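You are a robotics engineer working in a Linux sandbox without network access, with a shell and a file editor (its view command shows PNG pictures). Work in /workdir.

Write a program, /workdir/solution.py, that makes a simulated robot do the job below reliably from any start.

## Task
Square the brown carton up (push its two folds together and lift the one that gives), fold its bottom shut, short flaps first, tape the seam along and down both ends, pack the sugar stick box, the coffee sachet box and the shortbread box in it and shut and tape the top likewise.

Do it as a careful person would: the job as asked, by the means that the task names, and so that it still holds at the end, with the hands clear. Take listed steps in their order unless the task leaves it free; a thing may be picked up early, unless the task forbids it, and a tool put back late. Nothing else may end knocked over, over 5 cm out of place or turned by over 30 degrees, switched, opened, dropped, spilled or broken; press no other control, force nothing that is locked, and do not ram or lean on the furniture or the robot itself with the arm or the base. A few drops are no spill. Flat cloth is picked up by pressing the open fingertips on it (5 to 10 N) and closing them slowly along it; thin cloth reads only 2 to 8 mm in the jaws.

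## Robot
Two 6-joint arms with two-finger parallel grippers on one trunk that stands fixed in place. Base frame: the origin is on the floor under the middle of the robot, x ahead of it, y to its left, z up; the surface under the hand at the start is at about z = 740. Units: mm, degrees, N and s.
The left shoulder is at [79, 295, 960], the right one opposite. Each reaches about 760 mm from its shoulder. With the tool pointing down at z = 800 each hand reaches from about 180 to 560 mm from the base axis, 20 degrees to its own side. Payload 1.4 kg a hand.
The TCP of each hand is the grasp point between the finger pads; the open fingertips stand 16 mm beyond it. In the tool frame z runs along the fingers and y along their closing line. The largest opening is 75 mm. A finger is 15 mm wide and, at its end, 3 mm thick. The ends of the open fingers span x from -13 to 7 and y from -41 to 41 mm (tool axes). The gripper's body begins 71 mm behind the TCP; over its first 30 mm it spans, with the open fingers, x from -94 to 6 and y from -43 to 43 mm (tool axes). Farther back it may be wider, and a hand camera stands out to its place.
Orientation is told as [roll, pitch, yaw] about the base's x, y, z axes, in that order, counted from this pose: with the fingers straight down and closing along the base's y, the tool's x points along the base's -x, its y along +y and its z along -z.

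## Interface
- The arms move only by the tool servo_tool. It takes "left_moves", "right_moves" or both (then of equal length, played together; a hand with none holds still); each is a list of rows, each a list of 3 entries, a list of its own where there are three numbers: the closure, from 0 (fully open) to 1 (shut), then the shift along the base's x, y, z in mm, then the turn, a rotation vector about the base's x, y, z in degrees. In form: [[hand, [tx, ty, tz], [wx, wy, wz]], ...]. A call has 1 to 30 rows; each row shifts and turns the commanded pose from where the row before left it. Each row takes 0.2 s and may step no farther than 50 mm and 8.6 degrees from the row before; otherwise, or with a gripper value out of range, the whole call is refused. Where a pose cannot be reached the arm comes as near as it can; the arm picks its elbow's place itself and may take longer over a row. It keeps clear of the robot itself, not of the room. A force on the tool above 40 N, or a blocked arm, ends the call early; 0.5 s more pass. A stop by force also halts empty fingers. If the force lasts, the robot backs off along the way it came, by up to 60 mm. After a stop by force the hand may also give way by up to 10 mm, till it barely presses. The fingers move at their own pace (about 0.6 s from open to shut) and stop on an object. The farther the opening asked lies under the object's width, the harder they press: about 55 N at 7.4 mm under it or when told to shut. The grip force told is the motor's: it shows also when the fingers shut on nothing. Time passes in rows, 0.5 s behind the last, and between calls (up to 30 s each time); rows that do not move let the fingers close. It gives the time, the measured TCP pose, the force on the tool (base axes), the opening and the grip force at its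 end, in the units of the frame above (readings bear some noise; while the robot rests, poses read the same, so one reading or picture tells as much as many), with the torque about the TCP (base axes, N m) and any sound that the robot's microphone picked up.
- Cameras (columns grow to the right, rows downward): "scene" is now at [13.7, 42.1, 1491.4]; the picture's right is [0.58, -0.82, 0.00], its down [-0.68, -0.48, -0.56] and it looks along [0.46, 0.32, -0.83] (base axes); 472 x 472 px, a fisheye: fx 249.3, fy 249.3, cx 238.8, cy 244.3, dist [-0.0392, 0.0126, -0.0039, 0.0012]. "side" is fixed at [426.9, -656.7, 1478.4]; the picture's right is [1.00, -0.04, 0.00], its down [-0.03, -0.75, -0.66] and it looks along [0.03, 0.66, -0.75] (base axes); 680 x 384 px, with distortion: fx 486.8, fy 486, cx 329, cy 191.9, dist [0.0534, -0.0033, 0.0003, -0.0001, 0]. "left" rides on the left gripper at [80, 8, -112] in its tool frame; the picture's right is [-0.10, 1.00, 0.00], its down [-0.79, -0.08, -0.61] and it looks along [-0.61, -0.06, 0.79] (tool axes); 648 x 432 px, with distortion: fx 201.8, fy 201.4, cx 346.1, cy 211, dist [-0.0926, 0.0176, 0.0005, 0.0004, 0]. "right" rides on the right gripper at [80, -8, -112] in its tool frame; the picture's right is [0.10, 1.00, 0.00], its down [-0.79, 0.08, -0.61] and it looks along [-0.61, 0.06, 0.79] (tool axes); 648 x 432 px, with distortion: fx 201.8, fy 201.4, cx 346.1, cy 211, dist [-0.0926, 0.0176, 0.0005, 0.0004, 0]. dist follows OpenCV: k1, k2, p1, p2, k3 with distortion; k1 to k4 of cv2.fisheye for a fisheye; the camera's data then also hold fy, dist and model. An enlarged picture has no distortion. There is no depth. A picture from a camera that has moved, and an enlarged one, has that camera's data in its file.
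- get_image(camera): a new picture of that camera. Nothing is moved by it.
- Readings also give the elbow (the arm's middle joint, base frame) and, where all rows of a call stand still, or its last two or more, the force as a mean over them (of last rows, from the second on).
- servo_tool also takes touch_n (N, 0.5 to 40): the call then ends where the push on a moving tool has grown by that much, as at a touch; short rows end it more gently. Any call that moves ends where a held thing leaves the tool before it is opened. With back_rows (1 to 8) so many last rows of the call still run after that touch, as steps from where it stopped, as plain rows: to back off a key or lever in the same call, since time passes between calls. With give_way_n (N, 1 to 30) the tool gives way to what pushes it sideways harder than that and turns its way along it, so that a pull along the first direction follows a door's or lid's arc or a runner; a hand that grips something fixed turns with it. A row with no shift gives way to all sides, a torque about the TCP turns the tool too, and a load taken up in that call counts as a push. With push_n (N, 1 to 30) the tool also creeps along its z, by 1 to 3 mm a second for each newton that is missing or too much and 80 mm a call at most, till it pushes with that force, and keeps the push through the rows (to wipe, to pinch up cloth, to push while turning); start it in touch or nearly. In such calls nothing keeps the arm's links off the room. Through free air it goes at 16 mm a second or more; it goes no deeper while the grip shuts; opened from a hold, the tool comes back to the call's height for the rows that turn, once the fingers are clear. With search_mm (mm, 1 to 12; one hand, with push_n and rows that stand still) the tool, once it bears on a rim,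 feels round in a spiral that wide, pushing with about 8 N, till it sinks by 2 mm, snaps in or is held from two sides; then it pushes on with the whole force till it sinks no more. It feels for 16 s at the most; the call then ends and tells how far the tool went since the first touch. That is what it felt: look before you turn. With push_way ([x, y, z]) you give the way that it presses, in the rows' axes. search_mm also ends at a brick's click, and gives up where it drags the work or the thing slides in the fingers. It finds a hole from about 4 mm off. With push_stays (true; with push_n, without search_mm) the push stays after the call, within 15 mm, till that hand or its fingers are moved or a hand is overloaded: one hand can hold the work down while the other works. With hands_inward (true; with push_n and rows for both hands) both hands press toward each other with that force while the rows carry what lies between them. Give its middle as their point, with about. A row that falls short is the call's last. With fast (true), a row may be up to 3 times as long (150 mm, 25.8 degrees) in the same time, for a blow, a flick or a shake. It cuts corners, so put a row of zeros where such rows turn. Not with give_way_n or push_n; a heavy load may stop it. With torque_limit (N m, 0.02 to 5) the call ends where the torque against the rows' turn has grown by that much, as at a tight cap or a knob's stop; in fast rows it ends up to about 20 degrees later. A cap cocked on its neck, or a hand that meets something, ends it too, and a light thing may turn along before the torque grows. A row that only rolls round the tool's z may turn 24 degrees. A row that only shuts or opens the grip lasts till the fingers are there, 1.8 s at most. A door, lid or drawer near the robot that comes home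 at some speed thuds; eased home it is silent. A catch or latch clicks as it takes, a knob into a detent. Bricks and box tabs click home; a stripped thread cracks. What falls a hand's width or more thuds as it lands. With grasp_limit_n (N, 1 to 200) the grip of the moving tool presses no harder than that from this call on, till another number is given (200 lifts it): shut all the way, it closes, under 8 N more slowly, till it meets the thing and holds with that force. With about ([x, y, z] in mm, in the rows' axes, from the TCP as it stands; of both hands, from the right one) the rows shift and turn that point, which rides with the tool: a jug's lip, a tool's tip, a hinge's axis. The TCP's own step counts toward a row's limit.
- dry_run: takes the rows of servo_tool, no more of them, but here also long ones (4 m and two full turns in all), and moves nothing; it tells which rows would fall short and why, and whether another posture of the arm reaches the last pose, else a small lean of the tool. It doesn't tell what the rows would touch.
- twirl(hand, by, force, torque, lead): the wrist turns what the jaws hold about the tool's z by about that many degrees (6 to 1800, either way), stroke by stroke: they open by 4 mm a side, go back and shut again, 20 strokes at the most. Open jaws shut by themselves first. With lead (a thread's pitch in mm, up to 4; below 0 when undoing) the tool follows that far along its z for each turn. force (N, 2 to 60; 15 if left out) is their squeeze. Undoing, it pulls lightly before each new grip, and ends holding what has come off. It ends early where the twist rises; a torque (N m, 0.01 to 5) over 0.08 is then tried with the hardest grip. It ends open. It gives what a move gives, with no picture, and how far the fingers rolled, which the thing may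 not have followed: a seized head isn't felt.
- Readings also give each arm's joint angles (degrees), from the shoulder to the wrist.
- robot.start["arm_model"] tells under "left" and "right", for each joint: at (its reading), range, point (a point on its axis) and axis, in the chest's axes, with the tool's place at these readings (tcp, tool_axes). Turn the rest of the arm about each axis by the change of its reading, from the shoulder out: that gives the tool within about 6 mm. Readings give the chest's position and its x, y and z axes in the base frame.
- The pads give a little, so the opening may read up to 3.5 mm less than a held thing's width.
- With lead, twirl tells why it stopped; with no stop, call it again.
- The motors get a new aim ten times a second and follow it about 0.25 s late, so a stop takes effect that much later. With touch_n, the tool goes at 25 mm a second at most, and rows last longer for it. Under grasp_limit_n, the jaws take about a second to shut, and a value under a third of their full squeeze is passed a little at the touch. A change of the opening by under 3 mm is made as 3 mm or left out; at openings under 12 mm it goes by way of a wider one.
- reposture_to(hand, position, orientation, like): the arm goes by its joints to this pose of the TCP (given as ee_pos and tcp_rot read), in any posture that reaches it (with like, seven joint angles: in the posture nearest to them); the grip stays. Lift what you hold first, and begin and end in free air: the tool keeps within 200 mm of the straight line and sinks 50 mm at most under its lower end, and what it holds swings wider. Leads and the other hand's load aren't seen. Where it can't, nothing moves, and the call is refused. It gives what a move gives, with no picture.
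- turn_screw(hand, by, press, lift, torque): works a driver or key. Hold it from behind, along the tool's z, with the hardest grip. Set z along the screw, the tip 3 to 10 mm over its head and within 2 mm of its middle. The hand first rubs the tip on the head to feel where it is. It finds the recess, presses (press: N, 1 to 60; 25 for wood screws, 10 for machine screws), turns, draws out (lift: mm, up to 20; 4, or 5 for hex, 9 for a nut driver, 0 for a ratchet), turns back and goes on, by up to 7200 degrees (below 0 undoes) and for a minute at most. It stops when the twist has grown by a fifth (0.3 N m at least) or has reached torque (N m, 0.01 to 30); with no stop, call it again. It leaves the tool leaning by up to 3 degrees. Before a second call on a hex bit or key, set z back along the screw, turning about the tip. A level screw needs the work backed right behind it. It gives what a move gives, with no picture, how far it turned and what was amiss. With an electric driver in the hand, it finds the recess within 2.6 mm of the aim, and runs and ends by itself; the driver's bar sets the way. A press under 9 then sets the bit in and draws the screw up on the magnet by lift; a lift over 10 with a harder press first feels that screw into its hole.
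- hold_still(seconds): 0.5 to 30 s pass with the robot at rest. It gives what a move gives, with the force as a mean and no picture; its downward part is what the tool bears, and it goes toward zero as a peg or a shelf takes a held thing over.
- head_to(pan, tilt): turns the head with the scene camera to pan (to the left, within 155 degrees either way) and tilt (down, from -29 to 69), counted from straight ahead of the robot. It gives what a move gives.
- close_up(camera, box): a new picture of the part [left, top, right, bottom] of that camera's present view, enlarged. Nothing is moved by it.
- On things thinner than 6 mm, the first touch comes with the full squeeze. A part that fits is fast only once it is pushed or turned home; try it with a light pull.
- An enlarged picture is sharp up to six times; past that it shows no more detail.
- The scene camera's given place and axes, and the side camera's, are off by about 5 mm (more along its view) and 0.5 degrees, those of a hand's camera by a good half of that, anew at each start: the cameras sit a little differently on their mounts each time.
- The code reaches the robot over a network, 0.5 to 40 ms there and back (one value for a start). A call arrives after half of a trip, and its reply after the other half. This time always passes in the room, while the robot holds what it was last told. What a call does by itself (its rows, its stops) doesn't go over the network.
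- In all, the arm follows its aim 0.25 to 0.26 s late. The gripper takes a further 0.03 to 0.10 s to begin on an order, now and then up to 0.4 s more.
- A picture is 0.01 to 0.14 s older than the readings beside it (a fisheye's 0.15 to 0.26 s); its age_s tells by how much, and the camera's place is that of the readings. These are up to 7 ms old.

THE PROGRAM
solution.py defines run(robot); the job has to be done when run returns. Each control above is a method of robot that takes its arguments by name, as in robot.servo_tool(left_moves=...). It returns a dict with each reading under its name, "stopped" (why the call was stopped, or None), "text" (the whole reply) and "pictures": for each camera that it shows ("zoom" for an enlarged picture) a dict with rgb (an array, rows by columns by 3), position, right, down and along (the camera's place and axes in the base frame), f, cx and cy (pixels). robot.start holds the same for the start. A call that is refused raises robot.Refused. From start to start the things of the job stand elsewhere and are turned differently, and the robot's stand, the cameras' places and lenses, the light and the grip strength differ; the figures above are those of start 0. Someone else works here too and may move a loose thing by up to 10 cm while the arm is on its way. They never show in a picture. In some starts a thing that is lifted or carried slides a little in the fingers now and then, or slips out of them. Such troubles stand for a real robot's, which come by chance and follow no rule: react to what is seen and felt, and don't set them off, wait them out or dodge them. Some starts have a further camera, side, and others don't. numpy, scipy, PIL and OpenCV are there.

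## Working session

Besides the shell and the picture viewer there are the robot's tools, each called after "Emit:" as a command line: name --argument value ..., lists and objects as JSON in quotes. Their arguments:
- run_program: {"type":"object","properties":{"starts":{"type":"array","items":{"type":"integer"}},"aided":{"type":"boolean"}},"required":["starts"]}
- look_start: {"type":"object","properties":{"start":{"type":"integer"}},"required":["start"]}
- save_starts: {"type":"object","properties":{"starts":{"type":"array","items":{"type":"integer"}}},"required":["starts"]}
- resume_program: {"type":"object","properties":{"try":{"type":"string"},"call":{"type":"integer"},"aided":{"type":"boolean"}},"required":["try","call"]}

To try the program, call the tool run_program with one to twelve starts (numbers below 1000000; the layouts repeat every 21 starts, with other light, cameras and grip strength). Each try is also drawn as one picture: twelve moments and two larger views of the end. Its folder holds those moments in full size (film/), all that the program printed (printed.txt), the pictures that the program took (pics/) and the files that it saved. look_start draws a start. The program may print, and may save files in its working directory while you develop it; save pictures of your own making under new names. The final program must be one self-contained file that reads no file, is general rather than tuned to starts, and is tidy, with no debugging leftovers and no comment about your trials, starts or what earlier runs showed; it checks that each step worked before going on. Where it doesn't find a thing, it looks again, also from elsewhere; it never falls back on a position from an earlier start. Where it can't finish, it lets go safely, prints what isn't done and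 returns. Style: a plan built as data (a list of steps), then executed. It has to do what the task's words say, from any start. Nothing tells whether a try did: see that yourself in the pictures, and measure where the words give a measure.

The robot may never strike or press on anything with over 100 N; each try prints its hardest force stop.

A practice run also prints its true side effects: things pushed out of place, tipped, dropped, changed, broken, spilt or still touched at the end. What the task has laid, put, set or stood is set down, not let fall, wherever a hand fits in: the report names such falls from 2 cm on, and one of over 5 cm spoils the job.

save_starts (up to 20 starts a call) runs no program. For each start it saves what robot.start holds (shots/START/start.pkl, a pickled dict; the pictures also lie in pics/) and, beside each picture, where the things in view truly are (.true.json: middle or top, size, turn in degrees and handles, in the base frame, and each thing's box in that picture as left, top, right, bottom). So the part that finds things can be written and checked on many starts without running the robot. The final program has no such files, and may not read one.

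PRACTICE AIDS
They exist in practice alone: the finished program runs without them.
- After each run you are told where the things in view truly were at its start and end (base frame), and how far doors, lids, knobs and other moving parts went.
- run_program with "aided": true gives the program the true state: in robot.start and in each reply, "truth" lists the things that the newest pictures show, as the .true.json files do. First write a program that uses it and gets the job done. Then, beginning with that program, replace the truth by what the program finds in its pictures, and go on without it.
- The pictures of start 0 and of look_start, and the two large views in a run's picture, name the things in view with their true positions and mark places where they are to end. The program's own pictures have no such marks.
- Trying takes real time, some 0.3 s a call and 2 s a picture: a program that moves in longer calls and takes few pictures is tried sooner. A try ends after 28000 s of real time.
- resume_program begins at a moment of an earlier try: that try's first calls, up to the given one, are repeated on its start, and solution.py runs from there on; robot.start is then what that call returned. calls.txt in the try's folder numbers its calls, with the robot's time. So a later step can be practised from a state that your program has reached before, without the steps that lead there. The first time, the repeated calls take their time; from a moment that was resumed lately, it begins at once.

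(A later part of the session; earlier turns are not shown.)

```bash
cd /workdir; ls; wc -l src/*.py
```

```text
__pycache__
bot.py
build.py
dev.py
dry.py
dry2.py
fitk.py
geo.py
gun.py
kin.py
lab.py
last.sh
lib0.py
mont.py
overview.py
pics
pr.sh
raw.pkl
runs
s2.py
shots
solution.py
src
srch.py
start0
v
  253 src/a_geom.py
  229 src/b_arms.py
   33 src/c_things.py
  146 src/dev_hook.py
  701 src/e_job.py
   10 src/f_run.py
 1372 total
```

```bash
cd /workdir; cat src/a_geom.py
```

```text
"""Square a flat carton up, tape its bottom, pack three boxes in it and tape its top."""
import re
from dataclasses import dataclass, field, replace
from functools import partial

import cv2
import numpy as np
from scipy.spatial.transform import Rotation

X, Y, Z = np.eye(3)
TABLE = 740.0


class Trouble(Exception):
    """A step did not go as planned."""


class Slipped(Trouble):
    """A held thing left the fingers."""


# ---------------------------------------------------------------- geometry

def cos_sin(degrees):
    return np.cos(np.radians(degrees)), np.sin(np.radians(degrees))


def unit(v):
    return np.asarray(v, float) / np.linalg.norm(v)


def rot(axis, degrees):
    return cv2.Rodrigues(unit(axis) * np.radians(degrees))[0]


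def turn_between(start, end):
    """Rotation vector in degrees that takes one orientation to another."""
    return Rotation.from_matrix(end @ start.T).as_rotvec(degrees=True)


def turned(vector):
    return cv2.Rodrigues(np.radians(np.asarray(vector, float)))[0]


def heading(v):
    return np.degrees(np.arctan2(v[1], v[0]))


def toward(degrees):
    return np.array([*cos_sin(degrees), 0.0])


def wrapped(degrees, period=360):
    return (degrees + period / 2) % period - period / 2


def lookup(x, table):
    """Interpolate the further columns of a table at x in its first column."""
    table = np.array(table, float)
    return [np.interp(x, table[:, 0], column) for column in table.T[1:]]


@dataclass
class Box:
    centre: np.ndarray
    axes: np.ndarray
    size: np.ndarray

    def distance(self, points):
        d = abs((points - self.centre) @ self.axes) - np.asarray(self.size) / 2
        return np.linalg.norm(np.maximum(d, 0), axis=-1) + np.minimum(d.max(-1), 0)

    def points(self, count=2):
        grid = np.stack(np.meshgrid(*[np.linspace(-.5, .5, count)] * 3), -1).reshape(-1, 3)
        return self.centre + (grid * self.size) @ self.axes.T


# ---------------------------------------------------------------- the carton

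LENGTH, WIDTH, BOARD, FLAP = 240.0, 170.0, 3.5, 86.0
LONG_HINGE, SHORT_HINGE = 51.0, 47.0
SIDES = ('left', 'right', 'front', 'back')


@dataclass
class Flap:
    hinge: np.ndarray
    up: np.ndarray
    inward: np.ndarray

    def along(self, angle):
        c, s = cos_sin(angle)
        return self.up * c + self.inward * s

    def outward(self, angle):
        c, s = cos_sin(angle)
        return self.up * s - self.inward * c


@dataclass
class Carton:
    """The carton as the robot faces it: a runs to the right, n from front to back, t to the end worked on."""
    x: float
    y: float
    yaw: float
    tip: float = 0.0
    corner: float = 90.0
    floored: bool = False
    flaps: dict = field(default_factory=lambda: dict.fromkeys(SIDES, 0.0))

    @property
    def a(self):
        return toward(self.yaw)

    @property
    def axes(self):
        return rot(self.a, self.tip) @ rot(Z, self.yaw)

    @property
    def n(self):
        return self.axes[:, 1]

    @property
    def t(self):
        return self.axes[:, 2]

    @property
    def foot(self):
        """How far the carton reaches from its middle toward its other end."""
        return LONG_HINGE + (BOARD / 2 if self.floored else FLAP)

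    @property
    def centre(self):
        c, s = cos_sin(self.tip)
        half = WIDTH / 2 * cos_sin(self.corner)[1] + BOARD
        return np.array([self.x, self.y, TABLE + self.foot * abs(c) + half * abs(s)])

    def standing_at(self, point):
        return replace(self, x=point[0], y=point[1])

    def between(self, other, share):
        """This carton, some share of the way to the place of another."""
        return replace(self, **{key: getattr(self, key) * (1 - share) + getattr(other, key) * share for key in ('x', 'y', 'yaw', 'tip')})

    def at(self, u=0.0, n=0.0, t=0.0):
        return self.centre + self.axes @ [u, n, t]

    def on_top(self, u=0.0, n=0.0, above=0.0):
        return self.at(u, n, LONG_HINGE + BOARD / 2 + above)

    def flap(self, side, end=1):
        a, n, t = self.axes.T
        c, s = cos_sin(self.corner)
        across, sign = a * c + n * s, 1 if side in ('right', 'back') else -1
        if side in ('left', 'right'):
            hinge, inward = sign * LENGTH / 2 * a + end * SHORT_HINGE * t, sign * (n * c - a * s)
        else:
            hinge, inward = sign * WIDTH / 2 * across + end * LONG_HINGE * t, -sign * n
        return Flap(self.centre + hinge - inward * BOARD / 2, end * t, inward)

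    def panels(self):
        boxes = []
        for side in SIDES:
            span, half = (WIDTH, SHORT_HINGE) if side in ('left', 'right') else (LENGTH, LONG_HINGE)
            top = self.flap(side)
            parts = [(top, 0, -2 * half, span), (top, self.flaps[side], FLAP, span - 6),
                     (self.flap(side, -1), 90 * self.floored, FLAP, span - 6)]
            for flap, angle, reach, breadth in parts:
                along, out = flap.along(angle), flap.outward(angle)
                boxes.append(Box(flap.hinge + along * reach / 2, np.c_[np.cross(along, out), along, out],
                                 np.array([breadth, abs(reach), BOARD])))
        return boxes


# ---------------------------------------------------------------- the hands

DOWN = np.diag([-1.0, 1.0, -1.0])
TIP = np.array([0.0, 0.0, 16.0])
OPEN, HALF, SHUT = 0.0, 0.5, 1.0
JAWS = 75.0


@dataclass
class Pose:
    """Where a hand is to be, how far shut, and the force and torque it is to exert there."""
    p: np.ndarray
    R: np.ndarray
    grip: float = SHUT
    wrench: np.ndarray = field(default_factory=lambda: np.zeros(6))

    def shifted(self, by):
        return replace(self, p=self.p + by)

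    def backed(self, by):
        return self.shifted(-by * self.R[:, 2])

    def gripping(self, grip):
        return replace(self, grip=grip)

    def pushing(self, force, at=TIP):
        return replace(self, wrench=self.wrench + np.r_[force, np.cross(self.R @ at / 1000, force)])

    def relaxed(self):
        return replace(self, wrench=np.zeros(6))


def pointing(z, x):
    z = unit(z)
    x = unit(x - z * (x @ z))
    return np.c_[x, np.cross(z, x), z]


def tilted(direction, tilt, roll=0.0):
    """Fingers tilted from straight down toward a heading, then rolled about themselves."""
    return rot(Z, direction) @ rot(Y, -tilt) @ DOWN @ rot(Z, roll)


def placed(point, R, spot=TIP, grip=SHUT):
    """The pose that has a spot of the hand at a point."""
    return Pose(point - R @ spot, R, grip)


def finger_outline(lengths):
    share = (16 - np.array(lengths, float)) / 81
    return np.array([[x, y, 16 - 81 * k] for k in share for x in (-8 - 86 * k, 7 - k) for y in (-3 - 6 * k, 3 + 6 * k)])


FINGERS = finger_outline(np.linspace(16, -40, 29))
FINGERTIP = finger_outline([16, 10])


def touching(point, direction, R):
    """Shut fingertips just touching a surface at a point, coming along a direction."""
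    pose = placed(point, R, np.array([0, 0, 13.0]))
    return pose.shifted(-direction * ((pose.p + FINGERTIP @ R.T - point) @ direction).max())


def pinching(flap, angle, offset, slant, radius=62):
    """Jaws astride a flap, offset along its hinge and slanted along it (a vector as long as the angle)."""
    c, s = cos_sin(np.linalg.norm(slant))
    along, way = flap.along(angle), unit(slant)
    return Pose(flap.hinge + radius * along + offset, pointing(way * s - along * c, -way * c - along * s))


def pressing(flap, angle, radius, offset, R, force=0.0, gap=0.0, grip=SHUT):
    """Fingers on the outside of a flap; the force is that which it would take near the flap's rim."""
    along, out = flap.along(angle), flap.outward(angle)
    pose = placed(flap.hinge + radius * along + offset, R, TIP, grip)
    outline = FINGERS + np.sign(FINGERS) * Y * JAWS * (1 - grip) / 2
    points = pose.p + outline @ R.T - flap.hinge
    heights = np.where(points @ along < FLAP, points @ out, np.inf)
    first = heights.argmin()
    return pose.shifted(out * (1 + gap - heights[first])).pushing(-out * force * 72 / (points[first] @ along), outline[first])
```

```bash
cd /workdir; cat src/b_arms.py
```

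```text
# ---------------------------------------------------------------- the arms

JOINT_LOW = np.array([-148, -88, 14, -88, 2, -118.0])
JOINT_HIGH = np.array([173, 118, 175, 88, 178, 118.0])
JOINT_STIFFNESS = np.array([80, 80, 80, 15, 12, 10.0])
UPPER_ARM, FOREARM, WRIST_LINK = 264.0, np.array([245.0, 0.0, 60.0]), 74.0
WRIST_TO_TCP = np.array([44.0, 0.0, 166.3])
FLANGE = np.array([[0, 0, 1.0], [0, 1, 0], [-1, 0, 0]])
SHELF = Box(np.array([0, 0, 835.0]), np.eye(3), np.array([310, 1000, 44]))
TABLE_TOP = Box(np.array([700, 0, TABLE - 50]), np.eye(3), np.array([1040, 3000, 100]))


class Arm:
    """Kinematics, softness and bulk of one arm, and what it was last told."""

    def __init__(self, side):
        self.side, self.sign = side, -1 if side == 'left' else 1
        self.base = np.array([60, -300.0 * self.sign, 960])
        self.pose = self.aim = None
        self.load = np.zeros((0, 4))
        self.weight = 0.0
        self.mass_centre = np.zeros(3)

    def chain(self, q):
        """The TCP's place and axes, and each joint's place and axis."""
        R = rot(Z, self.sign * q[0])
        places, axes = [self.base, self.base + R @ [20, 0, 0]], [self.sign * Z] + [R[:, 1]] * 3
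        for angle, link in ((q[1], UPPER_ARM * Z), (q[2] - 90, FOREARM), (q[3], WRIST_LINK * X)):
            R = R @ rot(Y, angle)
            places.append(places[-1] + R @ link)
        axes.append(-self.sign * R[:, 2])
        R = R @ rot(Z, -self.sign * (q[4] - 90))
        axes.append(self.sign * R[:, 0])
        R = R @ rot(X, self.sign * q[5]) @ FLANGE
        return places[-1] + R @ WRIST_TO_TCP, R, np.array(places + places[-1:]), np.array(axes)

    def joints(self, pose):
        """Joint angles for a pose; beyond reach, the elbow's angle falls below its range."""
        wrist = pose.p - pose.R @ WRIST_TO_TCP - self.base
        swing = heading(wrist)
        M = rot(Z, -swing) @ pose.R @ FLANGE.T
        pitch = wrapped(np.degrees(np.arctan2(-M[2, 0], M[0, 0])) - 60) + 60
        c, s = cos_sin(pitch)
        out, up = np.hypot(*wrist[:2]) - 20 - WRIST_LINK * c, wrist[2] + WRIST_LINK * s
        fore, span = np.linalg.norm(FOREARM), np.hypot(out, up)
        bend = np.arccos(np.clip((span ** 2 - UPPER_ARM ** 2 - fore ** 2) / (2 * UPPER_ARM * fore), -1, 1))
        lift = np.degrees(np.arctan2(out, up) - np.arctan2(fore * np.sin(bend), UPPER_ARM + fore * np.cos(bend)))
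        elbow = np.degrees(bend + np.arctan2(FOREARM[2], FOREARM[0])) - max(0.0, span - UPPER_ARM - fore)
        return np.array([self.sign * swing, lift, elbow, pitch + 90 - lift - elbow,
                         90 - self.sign * np.degrees(np.arcsin(np.clip(M[1, 0], -1, 1))),
                         self.sign * np.degrees(np.arctan2(-M[1, 2], M[1, 1]))])

    def margin(self, pose):
        """Degrees left to the nearest joint limit."""
        q = self.joints(pose)
        return np.minimum(q - JOINT_LOW, JOINT_HIGH - q).min()

    def command(self, pose):
        """The aim beyond a pose that makes the soft joints exert the pose's wrench there."""
        q = self.joints(pose)
        if self.margin(pose) < 0:
            raise Trouble(f'the {self.side} hand cannot reach {pose.p.round()}')
        _, _, places, axes = self.chain(q)
        torque = (axes * (pose.wrench[3:] + np.cross((pose.p - places) / 1000, pose.wrench[:3]))).sum(1)
        q = np.clip(q + np.degrees(torque / JOINT_STIFFNESS), JOINT_LOW + 1, JOINT_HIGH - 1)
        return Pose(*self.chain(q)[:2], pose.grip)

    def firmly(self, pose, direction, most=22.0, stretch=88.0):
        """A pose that pushes as hard as the arm can without counting as blocked."""
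        give = np.linalg.norm(self.command(pose.pushing(10 * direction)).p - pose.p) / 10
        return pose.pushing(direction * min(most, stretch / give))

    def bearing(self, pose):
        return pose.pushing(self.weight * Z, self.mass_centre)

    def eased(self, pose, spot=np.zeros(3), spare=8.0):
        """The pose, tilted outward about a spot of the hand as far as it takes to reach it."""
        axis = np.cross(pose.p - self.base, Z)
        options = [placed(pose.p + pose.R @ spot, rot(axis, tilt) @ pose.R, spot, pose.grip) for tilt in range(0, 60, 2)]
        return next((option for option in options if self.margin(option) > spare), pose)

    def balls(self, q, grip):
        """Balls (x, y, z, radius) that cover the hand, its load and the arm."""
        p, R, places, _ = self.chain(q)
        half = JAWS * (1 - grip) / 2
        finger = [(0, 1, 9, 8), (-8, 3, -8, 13), (-4, 4, -33, 12), (-35, 6, -33, 19), (-4, 4, -58, 12),
                  (-45, 5, -58, 21), (-80, 3, -60, 13)]
        hand = [(x, side * (half + y), z, r) for x, y, z, r in finger for side in (-1, 1)]
        hand += [(x, y, -86, 20) for x in (-78, -44, -10) for y in (-27, 0, 27)]
        hand += [(-44, 0, -130, 33), (88, -8 * self.sign, -122, 21), (35, 0, -130, 14)]
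        hand = np.r_[np.array(hand, float), self.load]
        elbow, bend, wrist = places[2:5]
        links = [(*wrist, 45), (*bend, 45)] + [(*(bend + (elbow - bend) * k), 42) for k in (.25, .5, .75, 1)]
        return np.r_[np.c_[p + hand[:, :3] @ R.T, hand[:, 3]], links]

    def clearance(self, path, grip, boxes, others):
        """Least gap between the arm at each of some joint angles and boxes or other balls."""
        balls = np.array([self.balls(q, grip) for q in path])
        centres, radii = balls[..., :3], balls[..., 3]
        offset = centres - self.base
        column = np.hypot(np.maximum(np.hypot(offset[..., 0], offset[..., 1]) - 62, 0), np.maximum(offset[..., 2] - 30, 0))
        gaps = [column] + [box.distance(centres) for box in [SHELF, TABLE_TOP, *boxes]]
        gaps.append((np.linalg.norm(centres[:, :, None] - others[:, :3], axis=-1) - others[:, 3]).min(-1) - 25)
        return (np.min(gaps, 0) - radii).min(1)


def joint_line(start, end, step=4.0):
    return np.linspace(start, end, int(abs((end - start) * [2, 2, 1.5, 1, 1, .7]).max() / step) + 2)


def find_route(start, end, clear):
    """Joint angles from start to end, by a few random detours if the direct way is not clear."""
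    if clear(start, end):
        return [start, end]
    random = np.random.default_rng(0)
    trees = [[[start]], [[end]]]
    for attempt in range(600):
        grown, other = trees[attempt % 2], trees[1 - attempt % 2]
        branch = grown[random.integers(len(grown)) if attempt % 4 > 1 else 0]
        aim = other[0][0] if random.random() < .5 else branch[-1]
        via = branch[-1] + (aim - branch[-1]) * random.random() + random.normal(size=6) * random.uniform(4, 25)
        via = np.clip(via, JOINT_LOW + 8, JOINT_HIGH - 8)
        if not clear(branch[-1], via):
            continue
        grown.append(branch + [via])
        for meeting in sorted(other, key=lambda b: np.linalg.norm(b[-1] - via))[:2]:
            if clear(via, meeting[-1]):
                route = (grown[-1] + meeting[::-1])[::1 if attempt % 2 == 0 else -1]
                for i in range(len(route) - 2, 0, -1):
                    if clear(route[i - 1], route[i + 1]):
                        del route[i]
                return route
    return None


class Body:
    """Moves the two arms and keeps the latest readings."""

    def __init__(self, robot):
        self.robot, self.reading, self.sounds = robot, robot.start, ''
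        self.left, self.right = self.arms = Arm('left'), Arm('right')
        for arm in self.arms:
            self.resync(arm, 1 - self.opening(arm) / JAWS)

    def call(self, name, **arguments):
        reply = getattr(self.robot, name)(**arguments)
        if 'left_ee_pos' in reply:
            self.reading = reply
        self.sounds += ''.join(line for line in reply['text'].split('\n') if 'heard' in line)
        return reply

    def opening(self, arm):
        return self.reading[arm.side + '_grip_width']

    def measured(self, arm):
        R = Rotation.from_euler('xyz', self.reading[arm.side + '_tcp_rot'], degrees=True).as_matrix() @ DOWN
        return Pose(np.array(self.reading[arm.side + '_ee_pos'], float), R, 1 - self.opening(arm) / JAWS)

    def resync(self, arm, grip):
        arm.pose = arm.aim = self.measured(arm).gripping(float(np.clip(grip, 0, 1)))

    def wait(self, seconds):
        self.call('hold_still', seconds=seconds)

    def play(self, paths, step, turn, options):
        """Play the lists of poses in paths together; gives why it ended early, if it did, and at which pose."""
        rows, aims, stage = {arm: [] for arm in paths}, {arm: [arm.aim] for arm in paths}, []
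        for i in range(max(map(len, paths.values()))):
            goals = {arm: arm.command(path[min(i, len(path) - 1)]) for arm, path in paths.items()}
            steps = {arm: (goal.p - aims[arm][-1].p, turn_between(aims[arm][-1].R, goal.R)) for arm, goal in goals.items()}
            count = int(max(max(np.linalg.norm(d) / step, np.linalg.norm(w) / turn) for d, w in steps.values())) + 1
            stage += [i] * count
            for arm, (d, w) in steps.items():
                for _ in range(count):
                    rows[arm].append([float(goals[arm].grip), (d / count).tolist(), (w / count).tolist()])
                    aims[arm].append(Pose(aims[arm][-1].p + d / count, turned(w / count) @ aims[arm][-1].R, goals[arm].grip))
        for first in range(0, len(stage), 30):
            reply = self.call('servo_tool', **{arm.side + '_moves': rows[arm][first:first + 30] for arm in paths}, **options)
            row = re.search(r'row (\d+)', reply['stopped'] or '')
            last = min(first + (int(row[1]) if row else 30), len(stage))
            for arm in paths:
                arm.aim = aims[arm][last]
            if reply['stopped'] or 'out of reach' in reply['text']:
                for arm in self.arms if reply['stopped'] else paths:
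                    self.resync(arm, arm.aim.grip)
                return reply['stopped'] or 'a pose was out of reach', stage[last - 1]
        for arm, path in paths.items():
            arm.pose = path[-1]
        return None, None

    def move(self, paths, step=20.0, turn=7.0, **options):
        """Lead arms through their lists of poses. A stop relaxes both arms, so an idle one takes up its push again."""
        idle = {arm: [arm.pose] for arm in self.arms if arm not in paths and arm.pose.wrench.any()}
        reason, stage = self.play(paths, step, turn, options)
        if reason and idle:
            self.play(idle, 20, 7, {})
        if reason and 'force' in reason:
            reason, _ = self.play({arm: path[min(stage, len(path) - 1):] for arm, path in paths.items()}, step * .6, turn, options)
        if reason:
            raise (Slipped if 'left the tool' in reason else Trouble)(reason)

    def go(self, arm, *path, **options):
        self.move({arm: path}, **options)

    def route(self, arm, goal, boxes):
        """Poses that take an arm to a goal clear of the boxes and of the other arm."""
        other = self.arms[arm is self.left]
        others = np.r_[other.balls(other.joints(other.aim), other.aim.grip), other.balls(other.joints(other.pose), other.aim.grip)]
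        start, end = arm.joints(arm.pose), arm.joints(goal)
        if arm.margin(goal) < 0:
            raise Trouble(f'the {arm.side} hand cannot reach {goal.p.round()}')
        grip = min(arm.pose.grip, goal.grip)
        at_start, at_end = arm.clearance([start, end], grip, boxes, others)

        def clear(a, b):
            line = joint_line(a, b)
            need = np.minimum(at_start - 2 + abs(line - start).max(1) / 2, at_end - 2 + abs(line - end).max(1) / 2)
            return (arm.clearance(line, grip, boxes, others) > np.minimum(need, 22)).all()

        corners = find_route(start, end, clear)
        if corners is None:
            raise Trouble(f'no clear way for the {arm.side} hand')
        poses = [Pose(*arm.chain(q)[:2], goal.grip) for a, b in zip(corners, corners[1:]) for q in joint_line(a, b, 7)[1:]]
        return [arm.bearing(pose) for pose in poses]

    def travel(self, arm, goal, boxes):
        self.go(arm, *self.route(arm, goal, boxes), step=35, turn=8.4)
```

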